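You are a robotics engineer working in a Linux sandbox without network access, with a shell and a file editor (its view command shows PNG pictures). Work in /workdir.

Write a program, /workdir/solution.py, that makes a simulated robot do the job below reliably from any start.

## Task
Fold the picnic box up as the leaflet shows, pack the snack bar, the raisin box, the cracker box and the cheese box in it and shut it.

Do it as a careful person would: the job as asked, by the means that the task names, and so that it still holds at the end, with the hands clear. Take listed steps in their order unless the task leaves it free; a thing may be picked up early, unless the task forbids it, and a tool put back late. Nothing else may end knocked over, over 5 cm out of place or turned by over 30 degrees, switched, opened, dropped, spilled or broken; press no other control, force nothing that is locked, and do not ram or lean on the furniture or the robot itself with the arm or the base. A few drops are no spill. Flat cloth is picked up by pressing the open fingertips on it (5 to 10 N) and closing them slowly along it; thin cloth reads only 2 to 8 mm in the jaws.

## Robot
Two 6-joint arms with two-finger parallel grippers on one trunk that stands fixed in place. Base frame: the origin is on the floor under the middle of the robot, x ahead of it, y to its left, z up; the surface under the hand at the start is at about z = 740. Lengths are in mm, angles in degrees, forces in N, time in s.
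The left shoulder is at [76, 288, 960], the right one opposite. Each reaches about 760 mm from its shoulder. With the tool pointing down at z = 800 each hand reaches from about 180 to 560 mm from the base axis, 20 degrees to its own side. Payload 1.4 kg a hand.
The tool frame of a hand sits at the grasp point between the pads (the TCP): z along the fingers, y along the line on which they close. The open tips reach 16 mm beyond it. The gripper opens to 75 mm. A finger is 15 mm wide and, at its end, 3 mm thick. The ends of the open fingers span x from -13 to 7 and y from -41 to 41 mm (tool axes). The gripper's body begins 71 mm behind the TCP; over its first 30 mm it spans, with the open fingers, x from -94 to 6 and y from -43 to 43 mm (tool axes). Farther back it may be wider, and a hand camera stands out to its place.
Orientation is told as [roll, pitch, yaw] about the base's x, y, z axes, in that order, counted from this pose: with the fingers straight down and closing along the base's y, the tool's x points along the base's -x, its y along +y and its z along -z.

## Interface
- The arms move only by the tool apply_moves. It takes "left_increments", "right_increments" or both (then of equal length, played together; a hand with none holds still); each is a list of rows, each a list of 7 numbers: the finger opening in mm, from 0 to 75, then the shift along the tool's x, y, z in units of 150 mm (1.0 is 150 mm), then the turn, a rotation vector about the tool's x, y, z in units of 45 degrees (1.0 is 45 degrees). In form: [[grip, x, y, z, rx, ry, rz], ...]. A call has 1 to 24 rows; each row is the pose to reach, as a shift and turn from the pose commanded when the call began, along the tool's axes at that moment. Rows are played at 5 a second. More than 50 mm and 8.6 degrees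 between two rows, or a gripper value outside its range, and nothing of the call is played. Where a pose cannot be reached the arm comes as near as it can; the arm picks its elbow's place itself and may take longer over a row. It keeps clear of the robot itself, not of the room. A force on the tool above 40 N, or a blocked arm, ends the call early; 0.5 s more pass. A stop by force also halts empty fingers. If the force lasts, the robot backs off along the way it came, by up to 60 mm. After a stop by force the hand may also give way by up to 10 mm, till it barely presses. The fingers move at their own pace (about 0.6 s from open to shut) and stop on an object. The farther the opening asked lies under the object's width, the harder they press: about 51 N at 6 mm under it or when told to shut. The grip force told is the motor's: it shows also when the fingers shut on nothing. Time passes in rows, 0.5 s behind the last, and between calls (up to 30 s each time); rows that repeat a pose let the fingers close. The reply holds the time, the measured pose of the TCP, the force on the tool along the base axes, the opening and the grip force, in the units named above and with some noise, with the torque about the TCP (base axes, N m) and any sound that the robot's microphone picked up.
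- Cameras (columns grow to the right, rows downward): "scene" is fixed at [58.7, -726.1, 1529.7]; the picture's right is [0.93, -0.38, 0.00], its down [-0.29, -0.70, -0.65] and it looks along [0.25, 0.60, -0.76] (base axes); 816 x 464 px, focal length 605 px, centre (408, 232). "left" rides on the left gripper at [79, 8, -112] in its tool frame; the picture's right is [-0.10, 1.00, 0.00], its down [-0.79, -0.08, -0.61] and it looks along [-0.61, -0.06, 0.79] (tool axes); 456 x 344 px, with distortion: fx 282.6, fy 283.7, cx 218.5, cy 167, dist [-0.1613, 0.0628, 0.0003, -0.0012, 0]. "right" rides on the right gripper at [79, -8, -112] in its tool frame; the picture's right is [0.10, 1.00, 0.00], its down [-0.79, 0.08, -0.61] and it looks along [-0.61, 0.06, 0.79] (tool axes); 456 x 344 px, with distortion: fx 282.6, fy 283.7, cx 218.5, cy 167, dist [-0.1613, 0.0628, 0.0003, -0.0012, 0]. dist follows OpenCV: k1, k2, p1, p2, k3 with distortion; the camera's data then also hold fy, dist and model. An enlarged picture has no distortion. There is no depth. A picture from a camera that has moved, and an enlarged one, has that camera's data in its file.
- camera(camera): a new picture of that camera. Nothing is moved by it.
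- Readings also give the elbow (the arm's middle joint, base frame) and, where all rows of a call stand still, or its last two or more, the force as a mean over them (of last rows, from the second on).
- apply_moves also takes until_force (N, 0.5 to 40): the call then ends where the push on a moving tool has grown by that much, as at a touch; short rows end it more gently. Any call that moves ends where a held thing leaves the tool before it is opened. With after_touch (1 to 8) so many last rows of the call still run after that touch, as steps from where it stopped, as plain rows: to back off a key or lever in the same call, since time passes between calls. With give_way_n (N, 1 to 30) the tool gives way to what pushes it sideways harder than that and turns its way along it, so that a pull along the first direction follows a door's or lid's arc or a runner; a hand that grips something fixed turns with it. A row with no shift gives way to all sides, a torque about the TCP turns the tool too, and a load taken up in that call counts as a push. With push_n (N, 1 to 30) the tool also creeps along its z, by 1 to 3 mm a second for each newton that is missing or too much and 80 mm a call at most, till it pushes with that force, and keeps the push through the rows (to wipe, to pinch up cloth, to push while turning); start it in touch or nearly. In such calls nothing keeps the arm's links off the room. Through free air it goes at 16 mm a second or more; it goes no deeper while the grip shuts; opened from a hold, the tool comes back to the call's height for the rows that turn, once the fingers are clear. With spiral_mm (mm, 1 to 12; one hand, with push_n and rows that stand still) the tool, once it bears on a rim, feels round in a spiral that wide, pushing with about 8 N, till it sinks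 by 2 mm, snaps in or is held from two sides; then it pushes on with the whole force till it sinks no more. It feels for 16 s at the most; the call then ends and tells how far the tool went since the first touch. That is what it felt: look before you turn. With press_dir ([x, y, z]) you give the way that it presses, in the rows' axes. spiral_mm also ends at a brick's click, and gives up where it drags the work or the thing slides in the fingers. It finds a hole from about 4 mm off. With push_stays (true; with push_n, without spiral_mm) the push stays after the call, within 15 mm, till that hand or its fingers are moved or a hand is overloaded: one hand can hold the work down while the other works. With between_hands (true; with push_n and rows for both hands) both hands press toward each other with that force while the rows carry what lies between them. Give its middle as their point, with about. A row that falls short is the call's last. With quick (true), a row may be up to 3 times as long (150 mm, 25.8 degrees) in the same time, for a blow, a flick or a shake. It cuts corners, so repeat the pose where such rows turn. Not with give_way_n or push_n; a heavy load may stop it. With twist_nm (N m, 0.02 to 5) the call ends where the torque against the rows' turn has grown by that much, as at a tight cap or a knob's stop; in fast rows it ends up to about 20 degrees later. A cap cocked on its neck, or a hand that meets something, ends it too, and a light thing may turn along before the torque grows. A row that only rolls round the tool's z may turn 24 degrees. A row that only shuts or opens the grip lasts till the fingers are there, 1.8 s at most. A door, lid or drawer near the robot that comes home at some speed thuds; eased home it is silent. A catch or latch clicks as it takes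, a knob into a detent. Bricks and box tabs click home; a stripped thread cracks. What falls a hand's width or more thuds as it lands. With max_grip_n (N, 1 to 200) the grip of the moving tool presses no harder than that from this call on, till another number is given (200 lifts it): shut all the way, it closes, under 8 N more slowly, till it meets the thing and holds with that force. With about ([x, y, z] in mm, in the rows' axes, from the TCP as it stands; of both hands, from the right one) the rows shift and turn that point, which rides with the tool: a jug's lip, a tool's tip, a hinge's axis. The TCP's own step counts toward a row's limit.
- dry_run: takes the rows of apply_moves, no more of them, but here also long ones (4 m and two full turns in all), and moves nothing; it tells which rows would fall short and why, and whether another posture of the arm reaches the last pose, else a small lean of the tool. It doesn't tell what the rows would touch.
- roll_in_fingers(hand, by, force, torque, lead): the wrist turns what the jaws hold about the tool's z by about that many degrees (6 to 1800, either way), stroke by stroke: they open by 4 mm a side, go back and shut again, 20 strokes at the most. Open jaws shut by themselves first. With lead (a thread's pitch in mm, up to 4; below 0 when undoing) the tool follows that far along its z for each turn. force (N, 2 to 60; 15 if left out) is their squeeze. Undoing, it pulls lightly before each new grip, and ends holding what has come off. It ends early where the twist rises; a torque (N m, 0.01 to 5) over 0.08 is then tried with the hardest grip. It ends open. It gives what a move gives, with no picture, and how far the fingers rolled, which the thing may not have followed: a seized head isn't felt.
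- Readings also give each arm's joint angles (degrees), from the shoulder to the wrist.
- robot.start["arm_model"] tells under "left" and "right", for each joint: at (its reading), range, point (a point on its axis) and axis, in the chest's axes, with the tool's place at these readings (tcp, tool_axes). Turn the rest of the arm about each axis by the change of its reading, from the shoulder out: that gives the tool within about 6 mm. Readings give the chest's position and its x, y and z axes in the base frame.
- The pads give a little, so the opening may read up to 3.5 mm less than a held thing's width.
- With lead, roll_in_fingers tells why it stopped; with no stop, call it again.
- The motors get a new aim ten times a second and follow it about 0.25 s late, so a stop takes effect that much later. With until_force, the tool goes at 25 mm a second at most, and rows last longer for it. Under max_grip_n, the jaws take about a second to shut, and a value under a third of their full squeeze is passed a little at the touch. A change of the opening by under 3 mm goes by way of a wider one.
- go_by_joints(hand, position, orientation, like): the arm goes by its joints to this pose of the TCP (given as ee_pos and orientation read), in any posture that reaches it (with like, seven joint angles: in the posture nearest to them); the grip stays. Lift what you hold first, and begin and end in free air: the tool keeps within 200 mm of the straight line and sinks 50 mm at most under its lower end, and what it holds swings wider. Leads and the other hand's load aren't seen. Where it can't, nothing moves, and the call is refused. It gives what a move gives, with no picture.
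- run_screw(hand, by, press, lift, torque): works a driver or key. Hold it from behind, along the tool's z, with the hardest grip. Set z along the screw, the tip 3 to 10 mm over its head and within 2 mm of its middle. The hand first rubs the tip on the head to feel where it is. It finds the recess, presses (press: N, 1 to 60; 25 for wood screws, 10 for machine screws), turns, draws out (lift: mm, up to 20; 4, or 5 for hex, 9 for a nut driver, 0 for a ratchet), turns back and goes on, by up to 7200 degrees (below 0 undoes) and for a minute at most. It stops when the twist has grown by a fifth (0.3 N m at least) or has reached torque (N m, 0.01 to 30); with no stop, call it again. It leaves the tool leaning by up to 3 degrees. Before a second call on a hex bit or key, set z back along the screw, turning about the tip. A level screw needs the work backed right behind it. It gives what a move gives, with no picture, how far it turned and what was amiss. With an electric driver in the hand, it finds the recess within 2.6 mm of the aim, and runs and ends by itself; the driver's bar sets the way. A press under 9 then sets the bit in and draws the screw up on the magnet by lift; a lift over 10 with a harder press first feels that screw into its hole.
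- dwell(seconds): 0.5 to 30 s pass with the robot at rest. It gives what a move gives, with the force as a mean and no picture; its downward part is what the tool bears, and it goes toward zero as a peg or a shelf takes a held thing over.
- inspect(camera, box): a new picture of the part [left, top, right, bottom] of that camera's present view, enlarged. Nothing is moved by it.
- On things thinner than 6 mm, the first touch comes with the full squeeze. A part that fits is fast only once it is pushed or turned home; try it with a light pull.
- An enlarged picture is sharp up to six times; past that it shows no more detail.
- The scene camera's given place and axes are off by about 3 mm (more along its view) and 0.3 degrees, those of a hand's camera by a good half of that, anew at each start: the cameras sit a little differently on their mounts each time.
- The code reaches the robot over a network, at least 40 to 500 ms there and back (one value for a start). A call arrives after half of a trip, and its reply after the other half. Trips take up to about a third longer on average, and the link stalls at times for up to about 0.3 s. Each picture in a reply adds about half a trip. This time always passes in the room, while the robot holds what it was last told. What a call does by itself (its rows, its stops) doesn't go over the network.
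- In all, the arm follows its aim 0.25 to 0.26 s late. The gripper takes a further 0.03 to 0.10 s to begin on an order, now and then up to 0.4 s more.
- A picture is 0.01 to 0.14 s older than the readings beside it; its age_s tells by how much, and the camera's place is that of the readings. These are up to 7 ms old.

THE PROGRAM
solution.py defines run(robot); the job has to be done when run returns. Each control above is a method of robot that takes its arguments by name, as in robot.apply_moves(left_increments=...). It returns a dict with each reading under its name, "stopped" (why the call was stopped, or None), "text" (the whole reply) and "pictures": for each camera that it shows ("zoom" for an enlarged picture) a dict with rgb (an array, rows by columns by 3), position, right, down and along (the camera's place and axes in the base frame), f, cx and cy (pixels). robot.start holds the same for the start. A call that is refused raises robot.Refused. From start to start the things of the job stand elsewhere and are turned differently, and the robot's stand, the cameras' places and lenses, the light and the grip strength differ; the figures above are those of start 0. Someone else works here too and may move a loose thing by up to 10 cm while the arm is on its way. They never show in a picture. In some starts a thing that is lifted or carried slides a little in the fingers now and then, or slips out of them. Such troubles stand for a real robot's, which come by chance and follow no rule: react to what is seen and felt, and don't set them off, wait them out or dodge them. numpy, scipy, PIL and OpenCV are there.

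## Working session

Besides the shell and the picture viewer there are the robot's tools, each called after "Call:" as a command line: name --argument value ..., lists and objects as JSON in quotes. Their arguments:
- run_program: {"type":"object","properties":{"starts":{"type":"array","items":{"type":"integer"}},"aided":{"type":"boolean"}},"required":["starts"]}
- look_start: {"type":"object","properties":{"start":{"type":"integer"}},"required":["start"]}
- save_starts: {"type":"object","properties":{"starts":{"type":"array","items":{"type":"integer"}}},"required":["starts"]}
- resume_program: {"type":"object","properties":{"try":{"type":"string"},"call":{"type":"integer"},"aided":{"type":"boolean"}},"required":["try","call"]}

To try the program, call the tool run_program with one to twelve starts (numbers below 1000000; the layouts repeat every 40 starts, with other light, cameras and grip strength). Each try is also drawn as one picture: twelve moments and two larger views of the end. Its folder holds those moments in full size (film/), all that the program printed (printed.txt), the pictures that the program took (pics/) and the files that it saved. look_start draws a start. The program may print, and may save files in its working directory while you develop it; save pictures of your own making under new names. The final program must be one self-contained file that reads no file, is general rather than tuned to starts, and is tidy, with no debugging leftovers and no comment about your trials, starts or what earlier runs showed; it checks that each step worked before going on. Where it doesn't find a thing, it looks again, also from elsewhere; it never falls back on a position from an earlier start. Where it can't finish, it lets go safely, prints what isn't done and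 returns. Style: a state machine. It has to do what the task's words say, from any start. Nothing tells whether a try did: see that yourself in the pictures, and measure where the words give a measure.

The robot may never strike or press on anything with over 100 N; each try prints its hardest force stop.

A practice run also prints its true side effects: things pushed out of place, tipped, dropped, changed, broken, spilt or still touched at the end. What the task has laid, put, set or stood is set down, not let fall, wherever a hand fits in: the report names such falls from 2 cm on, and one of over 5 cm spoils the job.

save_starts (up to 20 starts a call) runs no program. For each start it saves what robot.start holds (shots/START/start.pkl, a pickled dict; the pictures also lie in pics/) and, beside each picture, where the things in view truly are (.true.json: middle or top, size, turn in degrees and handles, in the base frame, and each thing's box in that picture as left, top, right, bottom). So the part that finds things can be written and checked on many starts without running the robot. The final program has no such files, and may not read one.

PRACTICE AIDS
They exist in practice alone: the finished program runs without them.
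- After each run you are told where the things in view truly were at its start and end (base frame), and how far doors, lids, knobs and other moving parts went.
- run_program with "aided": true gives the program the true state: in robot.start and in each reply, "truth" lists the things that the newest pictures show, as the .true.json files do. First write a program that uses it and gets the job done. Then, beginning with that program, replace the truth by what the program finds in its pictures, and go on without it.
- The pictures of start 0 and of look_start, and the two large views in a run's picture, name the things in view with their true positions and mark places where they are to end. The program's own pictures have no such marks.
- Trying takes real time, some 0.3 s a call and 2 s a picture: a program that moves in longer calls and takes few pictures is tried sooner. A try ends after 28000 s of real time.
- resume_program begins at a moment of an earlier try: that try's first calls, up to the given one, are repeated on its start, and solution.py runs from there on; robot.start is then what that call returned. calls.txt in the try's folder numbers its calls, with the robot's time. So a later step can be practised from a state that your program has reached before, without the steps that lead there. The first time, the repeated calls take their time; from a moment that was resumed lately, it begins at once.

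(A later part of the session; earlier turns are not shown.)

```bash
cd /workdir; ls; wc -l src/*.py; cat mk.py
```

```text
mk.py
pics
runs
shots
solution.py
src
start0
tmp
    95 src/base.py
    98 src/dev.py
    26 src/e1.py
     9 src/exp.py
    52 src/exp0.py
    50 src/geo.py
   141 src/hand.py
   244 src/job.py
   119 src/model.py
   188 src/rig.py
   726 src/skills.py
   149 src/snack.py
   233 src/view.py
  2130 total
"""mk.py [LAST] [snapfile [FIRST]]: build a development solution.py;  mk.py final: the clean one"""
import sys,os,re
a=sys.argv[1:]+['']*3
src=''.join(open(f'/workdir/src/{n}.py').read() for n in('base','model','geo','view','hand','snack','rig','skills','job'))
if a[0]=='final':
    src=src.replace("    def note(self, *words, **more): pass\n\n","")
    src=re.sub(r'(?m)^ *self\.(note|tab)\(.*\n','',src)
else:
    src+=f"\nTAIL={os.environ.get('TAIL',40 if a[1] else 1)}\nLAST={a[0]!r}\nFIRST={a[2]!r}\nSNAP={open(a[1]).read() if a[1] else ''!r}\n"+open('/workdir/src/dev.py').read()
    if a[2].startswith('exp'): src+='\n'+open('/workdir/src/exp.py').read()
compile(src,'solution','exec')
open('/workdir/solution.py','w').write(src)
```

```bash
cd /workdir; cat src/job.py
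```

```text
State = namedtuple("State", "aim folds guesses", defaults=[(), ()])
HINGE = ((0,), (45,), (85,))
ROLLED = ((0, 0, 0), (45, 0, 0), (52, 39, 68), (90, 90, 90))
STATES = {
    "survey": State("find the blank"),
    "clear_table": State("move the snacks out of the way"),
    "back_wall": State("fold up the back wall", ("back", "left back ear", "right back ear"), HINGE),
    "front_wall": State("fold up the front wall", ("front", "left front ear", "right front ear", "back"), HINGE),
    "left_ears": State("fold in the left ears", ("left front ear", "left back ear", "front")),
    "right_ears": State("fold in the right ears", ("right front ear", "right back ear", "front")),
    "right_side": State("roll over the right side wall", ("right outer", "right top", "right inner", "front"), ROLLED),
    "left_side": State("roll over the left side wall", ("left outer", "left top", "left inner"), ROLLED),
    "pack": State("pack the snacks", ("lid",)),
    "right_wing": State("fold in the lid's right wing", ("lid", "right wing", "tuck")),
    "left_wing": State("fold in the lid's left wing", ("lid", "left wing", "tuck")),
    "tuck_flap": State("fold the tuck flap", ("lid", "tuck")),
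    "lower_lid": State("lower the lid", ("lid", "tuck"), HINGE),
    "shut_lid": State("shut the lid", ("lid", "tuck"), HINGE),
}


class Job(Folding):
    """The state machine. Each state is a method that checks its work and returns the name of the next state.

    After a setback the hands let go, the state's folds are looked at anew, and the state goes on from what it finds."""

    SETBACKS = 5

    def run(self, state="survey"):
        setbacks = 0
        while state != "done":
            try:
                if setbacks:
                    self.recover(state)
                state, setbacks = getattr(self, state)(), 0
            except Trouble as trouble:
                setbacks += 1
                self.note("trouble")
                print("Trying to %s: %s." % (STATES[state].aim, trouble))
                if setbacks > self.SETBACKS:
                    self.give_up(state)
                    return
        print("The box is folded, packed and shut.")

    def back_off(self):
        """Set down what is carried, let go of the card, and get both hands clear of the box."""
        if self.carried:
            self.put_back(self.worker)
        for hand in (self.worker, self.other(self.worker)):
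            with suppress(Trouble):
                if self.rim and self.rim.hand is hand:
                    self.leave_rim()
                else:
                    self.set_grip(hand, min(75, self.opening(hand) + 24) if self.holds(hand) else hand.grip, max_grip_n=200)
                    clear = drawn_back(hand.pose(), 45)
                    self.move({hand: [clear, shifted(clear, 25 * EZ)]}, 12)
        self.travel({hand: self.rest_pose(hand) for hand in self.hands})

    def recover(self, state):
        self.back_off()
        if state != "survey":
            self.locate(*STATES[state].folds, guesses=STATES[state].guesses, views=[self.look(None)])

    def give_up(self, state):
        with suppress(Trouble):
            self.back_off()
        states = list(STATES)
        print("Not done: %s." % "; ".join(STATES[name].aim for name in states[states.index(state):]))

    def survey(self):
        self.box = None
        self.travel({hand: self.rest_pose(hand, 75.0) for hand in self.hands})
        scene = self.look(None)
        self.box = fit_box([scene], search_box([scene], Box(360, 0, 0), 200, 42))[0]
        self.learn_errors()
        return "clear_table"

    def clear_table(self):
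        """Move the next snack to the side of the table."""
        self.find_snacks()
        for snack in sorted(self.snacks.values(), key=lambda snack: snack.x):
            if np.abs(snack.balls()[:, 1]).min() < 425 and not snack.parked:
                self.park(snack)
                return "clear_table"
        self.locate()
        return "back_wall"

    def back_wall(self):
        if self.box.folds["back"] > 76:
            return "front_wall"
        self.worker = hand = self.hands[int(self.box.yaw < 0)]
        helper, s, flat = self.other(hand), hand.side, self.box.folds["back"] < FLAT
        if flat:
            places = ((0, 140, 0), (45, 140, 0), (-30, 140, 10), (100, 135, 0), (-40, 120, 25), (170, 110, 0))
            self.slide((np.clip(self.box.x + 15, 300, 345), -40 * s, 18 * s), places, 18)
            self.pry(hand, 1, (0, 30, 60, 20, 0))
        self.pinch_ear(hand, 1)
        if flat:
            self.twist(hand, 1, ((40, 46, 0), (62, 30, 0)), push=3)
            self.let_go(helper)
        self.travel({helper: self.rest_pose(helper)})
        self.twist(hand, 1, ((84, 5, 13, 362, -47 * s, 17 * s), (96, -6, 13, 370, -50 * s, 16 * s), (120, -25, 0, 395, -62 * s, 20 * s),
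                             (135, -32, 0, 410, -70 * s, 22 * s), (148, -38, 0)))
        self.thumb_back_wall(hand, helper)
        self.twist(hand, 1, ((110, -17, 2, 428, -25 * s, 22 * s), (90, -14, 6, 440, 0, 22 * s)))
        self.leave_ear(hand)
        self.box.folds[helper.name + " back ear"] = -15
        self.locate(*STATES["back_wall"].folds)
        require(self.box.folds["back"] > 76, "it does not stay up")
        return "front_wall"

    def front_wall(self):
        if self.box.folds["front"] > 62:
            return "left_ears"
        self.worker = hand = self.hands[int(self.box.yaw > 0)]
        helper = self.other(hand)
        if self.box.folds["front"] < FLAT:
            self.slide((435, 0, -20 * hand.side), ((0, 140, 0), (-25, 140, 0), (-25, 140, 12), (-40, 140, 20)), 26)
        self.pry(hand, -1, (12, 60, 0, 30, 14))
        self.pinch_ear(hand, -1)
        self.twist(hand, -1, ((40, 36, 0), (90, -4, 0), (115, -17, 0), (130, -22, 0)), push=3)
        self.wait(4)
        self.twist(hand, -1, ((76, -6, 0),))
        self.let_go(helper)
        self.travel({helper: self.rest_pose(helper)})
        self.twist(hand, -1, ((76, -6, 3, *WORKPLACE),))
        self.leave_ear(hand)
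        self.locate(*STATES["front_wall"].folds)
        require(self.box.folds["front"] > 62, "it does not stay up")
        return "left_ears"

    def fold_ears(self, hand):
        self.centre()
        self.worker, ears = hand, {end: wall_and_ear(hand, end)[1] for end in (-1, 1)}
        for end, ear in ears.items():
            if self.box.folds[ear] < 62:
                self.fold_ear(hand, end)
        self.glance(hand, *ears.values())
        require(all(self.box.folds[ear] >= 62 for ear in ears.values()), "an ear does not stay in")

    def left_ears(self):
        self.fold_ears(self.hands[0])
        return "right_ears"

    def right_ears(self):
        self.fold_ears(self.hands[1])
        return "right_side"

    def fold_side(self, hand):
        self.centre()
        self.worker, outer, middle = hand, hand.name + " outer", 104.7 * hand.side
        if self.box.folds[outer] < FLAT:
            self.scoop_side(hand)
            self.glance(hand, outer)
            require(self.box.folds[outer] >= FLAT, "it does not come off the table")
        if self.box.folds[outer] < 80:
            if self.box.folds[self.other(hand).name + " outer"] < 80:
                self.nudge_back_wall(hand)
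            self.roll_wall(hand)
            middle = self.seat_tabs(hand)
        self.box.folds.update({hand.name + name: 90 for name in (" outer", " top", " inner", " front ear", " back ear")}, back=86)
        self.press_top(hand, middle)
        self.follow_rim()
        self.rim = self.rim._replace(rest=88)
        self.leave_rim()
        self.locate(outer, "back")
        require(self.box.folds[outer] >= 80, "it springs open")

    def right_side(self):
        self.fold_side(self.hands[1])
        return "left_side"

    def left_side(self):
        self.fold_side(self.hands[0])
        return "pack"

    def pack(self):
        """Set the next snack in the box: the bar along the front wall, the cartons in a row behind it."""
        self.centre()
        self.find_snacks()
        loose = {name: snack for name, snack in self.snacks.items() if not (snack.packed or self.box.contains(snack))}
        first, second = sorted(("cheese box", "cracker box"), key=lambda name: loose[name].x if name in loose else 0)
        for name, u, v, turn, lean in (("snack bar", -27, 0, 90, 8), (first, 24, 0, 0, 40), (second, 24, -52, 0, 40), ("raisin box", 24, 52, 0, 40)):
            if name in loose:
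                self.stow(loose[name], u, v * (0.82 if loose[name].size[1] > 40 else 1), turn, lean)
                return "pack"
        self.locate("back", "lid")
        return "right_wing"

    def close_wing(self, hand):
        self.centre()
        self.worker, wing = hand, hand.name + " wing"
        if self.box.folds[wing] < 60:
            self.fold_wing(hand)
            self.locate(wing, "lid")
            require(self.box.folds[wing] >= 60, "it does not stay in")

    def right_wing(self):
        self.close_wing(self.hands[1])
        return "left_wing"

    def left_wing(self):
        self.close_wing(self.hands[0])
        return "tuck_flap"

    def tuck_flap(self):
        helper, hand = self.hands
        self.worker = hand
        if self.box.folds["tuck"] < 38:
            self.take_tuck(hand, self.rest_pose(helper))
            self.move({hand: [self.tuck_pose(hand, -a / 25, a, down=5) for a in (*range(10, 91, 10), 95)]})
            self.wait(3)
            self.note("tuck creased")
            self.move({hand: [self.tuck_pose(hand, 0, a, down=3) for a in (80, 65)]})
            self.leave_tuck(hand, 52)
            self.locate("tuck", "lid")
            require(self.box.folds["tuck"] >= 38, "it does not stay folded")
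        return "lower_lid"

    def lower_lid(self):
        helper, hand = self.hands
        self.worker = hand
        if self.box.folds["lid"] < 22:
            self.travel({helper: self.rest_pose(helper)})
            self.crease_lid(hand)
            self.locate("lid", "tuck")
            require(self.box.folds["lid"] >= 22, "it springs back")
        return "shut_lid"

    def shut_lid(self):
        stop, hand = self.hands
        self.worker = hand
        if min(self.box.folds["lid"], self.box.folds["tuck"]) < 80:
            self.back_up(hand, stop)
            self.tuck_in(hand, stop)
            self.locate("lid", "tuck")
            require(min(self.box.folds["lid"], self.box.folds["tuck"]) >= 80, "it does not stay shut")
        return "done"


def run(robot):
    Job(robot).run()
```

```bash
cd /workdir; sed -n 1,380p src/skills.py
```

```text
Rim = namedtuple("Rim", "hand v rest")


def tool_axes(box, side, out, front=0.0, camera=180.0):
    """Tool axes for a hand whose wrist leans outward and toward the box's front by these angles.

    The camera lies toward the front at 180 degrees and outward at 90."""
    up = box.way(-np.tan(np.radians(front)), side * np.tan(np.radians(out)), 1)
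    return axes(-up, box.way(cos(camera), side * sin(camera), 0))


def tip_at(point, R, grip=0.0, finger=None):
    """The pose that puts the fingers' end at a point; with a direction for finger, the end of the finger on that side."""
    across = 0.0 if finger is None else np.sign(R[:, 1] @ finger) * grip / 2
    return Pose(point - R @ vec(-1.5, across, 16), R, grip)


def tip_of(pose):
    return pose.p + pose.R @ vec(-1.5, 0, 16)


def shifted(pose, shift):
    return pose._replace(p=pose.p + shift)


def drawn_back(pose, distance):
    return shifted(pose, -distance * pose.R[:, 2])


def pushing(pose, force=np.zeros(3)):
    return pose._replace(push=force)


def bulge(R, normal, height):
    """How far the shut fingers stand out beyond their tip along a normal, up to this height above the tip."""
    corners = np.array([(x, y, 0) for x in (5.5, -5.5) for y in (-3, 3)]) @ R.T
    edges = np.array([(x, y, -1) for x in (0, -1) for y in (-0.15, 0.15)]) @ R.T
    return (np.vstack([corners, corners + edges * height / edges[:, 2:]]) @ normal).max()


def wall_and_ear(hand, end):
    """The names of the back wall (end 1) or the front wall (end -1), and of its ear on this hand's side."""
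    wall = "back" if end > 0 else "front"
    return wall, "%s %s ear" % (hand.name, wall)


def ear_axes(box, side, end, angle, fold):
    """For an ear of the back wall (end 1) or front wall (end -1): the ways up its hinge, out to its end, and of its folding."""
    radial, normal = box.way(end * cos(angle), 0, sin(angle)), box.way(-end * sin(angle), 0, cos(angle))
    outward = box.way(0, side, 0)
    return radial, cos(fold) * outward + sin(fold) * normal, cos(fold) * normal - sin(fold) * outward


def square(turn):
    return 90 * round(turn / 90)


def blend(x, table):
    """The row of a table for this value of its first column."""
    table = np.array(table, float)
    return [np.interp(x, table[:, 0], column) for column in table.T[1:]]


class Looking(Rig):
    """Finds the box and the snacks."""

    def view_pose(self, hand, x, y, out, front, camera, distance):
        """A pose from which the hand's camera looks at a point of the table."""
        R = tool_axes(Box(0, 0, 0), hand.side, out, front, camera)
        eye = vec(x, y, TABLE) - distance * R @ vec(-0.37, 0, 0.93)
        return Pose(eye - R @ hand.eye, R, 75.0)

    def lookout(self, hand):
        """A pose from which the hand's camera sees its side of the box."""
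        poses = [self.view_pose(hand, self.box.x + u, self.box.y + hand.side * v, 15, front, 100, 300)
                 for u, v, front in ((-30, 110, 0), (-50, 130, 8), (-50, 150, 18), (-20, 200, 0))]
        return max(poses, key=lambda pose: min(45, *self.room(hand, self.reach(hand, pose, 999), 75)[1:3] - (0, 10)))

    def measure(self, views, *folds):
        """Bring the box's pose and these folds up to date from pictures."""
        box, count = fit_box(views, search_folds(views, self.box, folds), folds)
        self.note("measure", count, folds, views=views, box=box)
        require(count >= 20 and misfit(views, box) < 0.15, "the box is not as it should be")
        self.box = box

    def glance(self, hand, *folds):
        """Look at the box from one side, while the other hand holds it."""
        self.travel({hand: self.lookout(hand)})
        self.measure([self.look(hand)], *folds)

    def locate(self, *folds, guesses=(), views=()):
        """Look for the box from both sides. Guesses are other angles that its folds may have."""
        self.travel({hand: self.lookout(hand) for hand in self.hands})
        views = [self.look(hand) for hand in self.hands] + list(views)
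        boxes = [self.box] + [self.box.folded(dict(zip(folds, angles))) for angles in guesses]
        boxes = [search_folds(views, search_box(views, box, 130, 36), folds) for box in boxes]
        self.box = max(boxes, key=lambda box: sum(agreement(view, box) for view in views))
        self.measure(views, *folds)

    def learn_errors(self):
        """Look at the flat blank from several postures, and learn the errors of both arms and all cameras from it."""
        scene = self.look(None, False)
        sightings = [(None, None, scene, place_camera(scene, self.box, vec(15, 15, 15, 2, 2, 2)))]
        for view in ((0, 90, 12, 0, 90, 330), (-60, 130, 20, 25, 110, 275), (10, 160, 5, 0, 140, 290),
                     (110, 130, 20, 0, 180, 260), (70, 110, 42, 0, 180, 295), (150, 120, 15, 30, 170, 280)):
            goals = {}
            for hand in self.hands:
                for away in range(0, 241, 40):
                    pose = self.view_pose(hand, self.box.x + view[0] + away, self.box.y + hand.side * view[1], *view[2:])
                    q = self.reach(hand, pose, 8)
                    if q is not None and (self.room(hand, q, 75)[[0, 2]] > (75, 50)).all():
                        goals[hand] = pose
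                        break
            if goals:
                self.travel(goals)
                self.wait(0.5)
            for hand in goals:
                seen = self.look(hand, False)
                sightings.append((hand, hand.reading_of(seen), seen, place_camera(seen, self.box, vec(15, 15, 15, 5, 5, 5))))
        sightings = [(*sighting[:3], *sighting[3]) for sighting in sightings if sighting[3]]
        require(len(sightings) >= 8, "the blank is not seen well enough")
        self.box, self.scene_error, errors = calibrate(sightings, self.hands, self.box)
        good = Counter(sighting[0] for sighting, error in zip(sightings, errors) if error < 5)
        self.note("calibrated", len(sightings), errors)
        require(all(good[hand] >= 4 for hand in self.hands), "the pictures of the blank disagree")

    def find_snacks(self):
        """Look over both sides of the table, from more and more places, till the place of every snack is known."""
        views = []
        for k, view in enumerate(((490, 250, 5, 8, 90, 470), (490, 440, -12, 8, 90, 450), (600, 200, 0, 10, 180, 400),
                                  (330, 330, 0, -12, 180, 380), (480, 120, 25, 10, 90, 470))):
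            missing = [name for name in SNACKS if name not in self.snacks]
            if not missing:
                return
            self.travel({hand: self.view_pose(hand, view[0], hand.side * view[1], *view[2:]) for hand in self.hands})
            views += [self.look(hand) for hand in self.hands + [None] * (k == 2)]
            if k:
                found = {name: find_snack(views, name, self.box) for name in missing}
                self.note("scan", k, found=found, views=views)
                self.snacks.update({name: snack for name, snack in found.items() if snack})
        for name in SNACKS:
            require(name in self.snacks, "the %s is not to be seen" % name)


class Carrying(Looking):
    """Picks the snacks up and sets them down."""

    carried = None

    def ease(self, hand, pose):
        """The least of the margins that the arm has in this pose, in mm or degrees; below zero it won't do."""
        q = self.reach(hand, pose, 2)
        if q is None:
            return -99
        balls, room = hand.balls(q, pose.grip), self.room(hand, q, pose.grip)
        body, fingers = balls[6:33], balls[33:]
        return min((body[:, 2] - body[:, 3]).min() - TABLE - 12, card_gaps(body, self.box).min() - 10, card_gaps(fingers, self.box).min() + 12,
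                   room[2] - 42, room[4] - 1, np.minimum(q - hand.arm.lo, hand.arm.hi - q).min() - 2, room[5] / 5)

    def choose_grasp(self, snack, goals, turns, leans, shares):
        """How well a snack can be taken to one of these goals, and the hand, the grasp and the goal that suit best."""
        hand = self.hands[int(snack.y < 0)]
        grasps = [(abs(turn - square(turn)) / 4 + snack.width(turn) / 15 + leans.index(lean) / 2 + 12 * abs(share),
                   turn, lean, share * snack.width(turn + 90)) for turn in turns for lean in leans for share in shares if snack.width(turn) < 58]
        best = (-60, hand, None, None)
        del self.snacks[snack.name]
        for cost, turn, lean, near in sorted(grasps):
            if 20 - cost <= best[0]:
                break
            take = min(12, self.ease(hand, snack.grasp(turn, lean, near, 32))) - cost
            for rank, goal in enumerate(goals):
                if take + 8 - rank / 10 <= best[0]:
                    break
                score = take + min(8, self.ease(hand, goal.grasp(square(turn), lean, near, 10))) - rank / 10
                if score > best[0]:
                    best = (score, hand, (turn, lean, near), goal)
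        self.snacks[snack.name] = snack
        return best

    def pick(self, hand, snack, grasp):
        """Take a last close look at a snack and lift it."""
        name, self.worker = snack.name, hand
        require(grasp, "the %s is out of reach" % name)
        pose = snack.grasp(*grasp[:2], max(0.0, grasp[2]), 75)
        self.travel({hand: shifted(drawn_back(pose, 26 + 0.45 * snack.width(grasp[0] + 90)), 26 * EZ)})
        self.true_up(hand)
        del self.snacks[name]
        view = self.look(hand)
        seen = find_snack([view], name, self.box, snack)
        self.note("close", found={name: seen}, views=[view])
        require(seen, "the %s is gone" % name)
        seen.yaw = snack.yaw + (seen.yaw - snack.yaw + 90) % 180 - 90
        if np.hypot(seen.x - snack.x, seen.y - snack.y) > 18 or abs(seen.yaw - snack.yaw) > 20 or seen.size[2] != snack.size[2]:
            self.snacks[name] = seen
            raise Trouble("the %s is not where it was" % name)
        pose = seen.grasp(*grasp, 32)
        self.move({hand: [shifted(drawn_back(pose, 36), 16 * EZ), drawn_back(pose, 20), pose]}, 11)
        self.set_grip(hand, 0, max_grip_n=6 if name == "snack bar" else 14)
        held = seen.put(seen.x, seen.y, seen.yaw + grasp[0] - square(grasp[0]), seen.level)
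        self.carried, hand.load = (held, grasp), np.c_[(held.balls()[:, :3] - pose.p) @ pose.R, held.balls()[:, 3]]
        self.move({hand: [shifted(pose._replace(grip=0), 26 * EZ)]}, 13)
        self.note("picked", name, grasp, self.opening(hand))
        require(-4.5 < self.opening(hand) - seen.width(grasp[0]) < 4, "the %s is not well in the fingers" % name)

    def place(self, hand, goal, height):
        """Come over the goal at this height, and set the carried snack down on it."""
        turn, lean, near = self.carried[1]
        pose = goal.grasp(square(turn), lean, near, 12)
        shut = pose._replace(grip=0)
        self.travel({hand: shifted(shut, height * EZ)})
        self.true_up(hand)
        self.move({hand: [shifted(shut, z * EZ) for z in (10, 4, -1)]}, 14)
        self.note("placed", self.opening(hand))
        require(self.opening(hand) > 12, "the %s has slipped from the fingers" % goal.name)
        self.set_grip(hand, pose.grip, max_grip_n=200)
        self.carried, hand.load, self.snacks[goal.name] = None, hand.load[:0], goal
        self.move({hand: [shifted(pose, (height + 30) * EZ)]}, 16)

    def put_back(self, hand):
        """Set the carried snack down where it was taken, if it is still in the fingers."""
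        with suppress(Trouble):
            if self.opening(hand) > 12:
                self.move({hand: [shifted(hand.pose(), 30 * EZ)]}, 15)
                self.place(hand, self.carried[0], 26)
        self.carried, hand.load = None, hand.load[:0]

    def park(self, snack):
        """Move a snack to the side of the table, and turn it so that it can be packed from there."""
        side = np.sign(snack.y)
        spots = [snack.put(x, side * 460, side * yaw + flip) for x in (500, 385, 440, 570, 320) for yaw in (15, -15, 45, -40) for flip in (0, 180)]
        others = [other.balls() for other in self.snacks.values() if other is not snack]
        spots = [spot for spot in spots if all(gap(spot.balls(), balls) > 40 for balls in others)]
        turns = [turn + skew for turn in (0, 90, 180, 270) for skew in (0, 20, -20)]
        score, hand, grasp, goal = self.choose_grasp(snack, spots, turns, (20, 35, 0, 47, -15, -28), (0, 0.25, -0.25))
        self.note("park", snack.name, score, grasp, goal and vec(goal.x, goal.y, goal.yaw))
        self.pick(hand, snack, grasp)
        self.place(hand, goal, 26)
        goal.parked = True

    def stow(self, snack, u, v, turn, lean):
        """Set a snack down in the box at this place and turn, with the wrist leaning by so much."""
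        def slot(yaw):
            return snack.put(*self.box.at(u, v, 0)[:2], yaw, TABLE + BOARD)

        slots = [slot(self.box.yaw + turn + flip) for flip in (0, 180)]
        score, hand, grasp, goal = self.choose_grasp(snack, slots, (0, 180, 20, -20, 160, 200), (lean,), (0.15 * (turn == 0),))
        self.note("pack", snack.name, score, grasp)
        if score < 0 and not snack.parked:
            self.park(snack)
            return
        watcher, yaw = self.other(hand), self.box.yaw
        self.travel({watcher: self.view_pose(watcher, self.box.x - 20, self.box.y + watcher.side * 130, 30, 0, 100, 330)})
        self.pick(hand, snack, grasp)
        self.measure([self.look(watcher)])
        goal = slot(goal.yaw + self.box.yaw - yaw)
        self.place(hand, goal, 80)
        goal.packed = True


class Folding(Carrying):
    """Holds, moves and folds the box."""

    rim = None

    # ---- holding and sliding

    def hold_pose(self, hand, place, z, box=None):
        """The fingertips over the card; a place is u, v, the opening, and the wrist's lean outward and to the front."""
        u, v, grip, out, front = place
        box = box or self.box
        R = tool_axes(box, hand.side, out, front, 90)
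        return tip_at(box.at(u, hand.side * v, BOARD + z + abs(R[2, 1]) * grip / 2), R, grip)

    def fits(self, hand, pose, box=None):
        """Whether the arm can take this pose, with its wrist clear of the box."""
        q = self.reach(hand, pose)
        return q is not None and self.room(hand, q, pose.grip)[2] > 50 and card_gaps(hand.balls(q)[6:20], box or self.box).min() > 22

    def hold(self, hand, place, beside, force=25.0):
        """Press the box to the table with the fingertips, while the other hand goes to a pose beside it."""
        while place[4] > -10 and not self.fits(hand, self.hold_pose(hand, place, 0)):
            place = (*place[:4], place[4] - 5)
        self.travel({hand: self.hold_pose(hand, place, 14), self.other(hand): beside})
        self.true_up(hand)
        pose = self.hold_pose(hand, place, -1)
        self.move({hand: [pose, pushing(pose, -0.6 * force * EZ)]}, 4)
        self.move({hand: [pushing(pose, -np.clip(1.6 * force - self.force(hand)[2], 0, 1.4 * force) * EZ)]})

    def let_go(self, *hands):
        poses = {hand: pushing(hand.pose()) for hand in hands}
        self.move({hand: [pose, shifted(pose, 18 * EZ)] for hand, pose in poses.items()}, 9)

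    def touch(self, hand, pose):
        """Set the fingers on the table, which is where they should be in this pose, and learn their true height from it."""
        self.move({hand: [shifted(pose, -2 * EZ), pushing(shifted(pose, -2 * EZ), -9 * EZ)]}, 4)
        off = (self.force(hand)[2] - 9) / 2.5 - 2
        hand.errors[8] -= off
        hand.goal = shifted(hand.pose(), -off * EZ)
        self.note("touch", off)

    def slide(self, goal, places, near):
        """Slide the blank to a pose (x, y, yaw), with a fingertip of each hand pressed on one of these places (u, v, lean)."""
        def pose(hand, place, k, z):
            return self.hold_pose(hand, (*place[:2], 0, 10, place[2]), z, self.box.toward(goal, k))

        for slack in (1, 1, 1.3, 1.6, 2):
            if self.box.is_at(goal, near * slack):
                return
            chosen = {hand: next((p for p in places if all(self.fits(hand, pose(hand, p, k, 0), self.box.toward(goal, k)) for k in (0, 1))), None)
                      for hand in self.hands}
            require(all(chosen.values()), "the box is out of reach")
            self.travel({hand: pose(hand, p, 0, 14) for hand, p in chosen.items()})
            self.move({hand: [pose(hand, p, 0, -1), pushing(pose(hand, p, 0, -1), -10 * EZ)] for hand, p in chosen.items()}, 4)
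            pull = {hand: pose(hand, p, 1, 0).p - pose(hand, p, 0, 0).p for hand, p in chosen.items()}
            push = {hand: 11 * way / (np.linalg.norm(way) + 5) - np.clip(20 - 0.7 * self.force(hand)[2], 3, 14) * EZ for hand, way in pull.items()}
            self.move({hand: [pushing(pose(hand, p, k, -1), push[hand]) for k in np.linspace(0, 1, 5)] for hand, p in chosen.items()}, 7)
            self.note("slid")
            self.let_go(*self.hands)
            self.box = self.box.toward(goal, 1)
            self.locate()
        require(self.box.is_at(goal, 2 * near), "the box does not slide")

    def rim_pose(self, hand, angle, grip=0.0, lift=0.0, down=0.0):
        """The fingers astride the top of the front wall, with that wall at this angle."""
        radial, outward = self.box.way(-cos(angle), 0, sin(angle)), self.box.way(0, hand.side, 0)
        R = axes(-cos(28) * radial - sin(28) * outward, outward)
        return pushing(tip_at(self.box.at(-66.5, hand.side * 58, BOARD / 2 + lift) + 38 * radial, R, grip), -down * EZ)

    def take_rim(self, hand, beside):
        """Hold the box by its front wall, while the other hand goes to a pose beside it."""
        if self.rim and self.rim.hand is hand:
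            self.travel({self.other(hand): beside})
            return
        self.leave_rim()
        rest = self.box.folds["front"]
        pose = self.rim_pose(hand, rest, 36)
        self.travel({hand: drawn_back(pose, 48), self.other(hand): beside})
        self.true_up(hand)
        self.move({hand: [pose]}, 12)
        self.set_grip(hand, 0)
        require(self.holds(hand), "the front wall is not in the fingers")
        self.rim = Rim(hand, self.box.local(self.felt_tip(hand))[1], rest)
        self.box.folds["front"] = max(84, rest)
        self.move({hand: [self.rim_pose(hand, self.box.folds["front"], down=10)]})
        self.note("rim", self.opening(hand))

    def follow_rim(self):
        """Bring the box's pose up to date from the hand that holds its front wall."""
        hand = self.rim.hand
        require(self.holds(hand), "the front wall has slipped from the fingers")
        across, u = self.felt_pose(hand).R[:, 1], self.box.local(tip_of(self.rim_pose(hand, self.box.folds["front"])))[0]
        across = across * np.sign(across @ self.box.way(1, 0, 0))
        self.box.yaw = np.degrees(np.arctan2(across[1], across[0]))
        self.box.x, self.box.y = (self.felt_tip(hand) - self.box.way(u, self.rim.v, 0))[:2]
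        self.note("follow", vec(self.box.x, self.box.y, self.box.yaw))

    def leave_rim(self):
        if self.rim:
            (hand, _, rest), self.rim = self.rim, None
            self.box.folds["front"] = rest
            self.move({hand: [self.rim_pose(hand, rest)]})
            self.set_grip(hand, 30)
            self.move({hand: [drawn_back(self.rim_pose(hand, rest, 30), 48)]})

    def centre(self):
        """Carry the box by its front wall to where both hands can work on it, if it is not there."""
        if not self.box.is_at(WORKPLACE, 42):
            hand = self.hands[int(self.box.y < 0)]
            self.take_rim(hand, self.rest_pose(self.other(hand)))
            start, path = self.box, []
            for share, lift in ((0, 6), (0.5, 6), (1, 6), (1, 0)):
                self.box = start.toward(WORKPLACE, share)
                path.append(self.rim_pose(hand, self.rim.rest, lift=lift))
            self.move({hand: path}, 10, 3)
            self.leave_rim()
            self.locate("front")

    # ---- the back and front walls, which are turned by their ears
```

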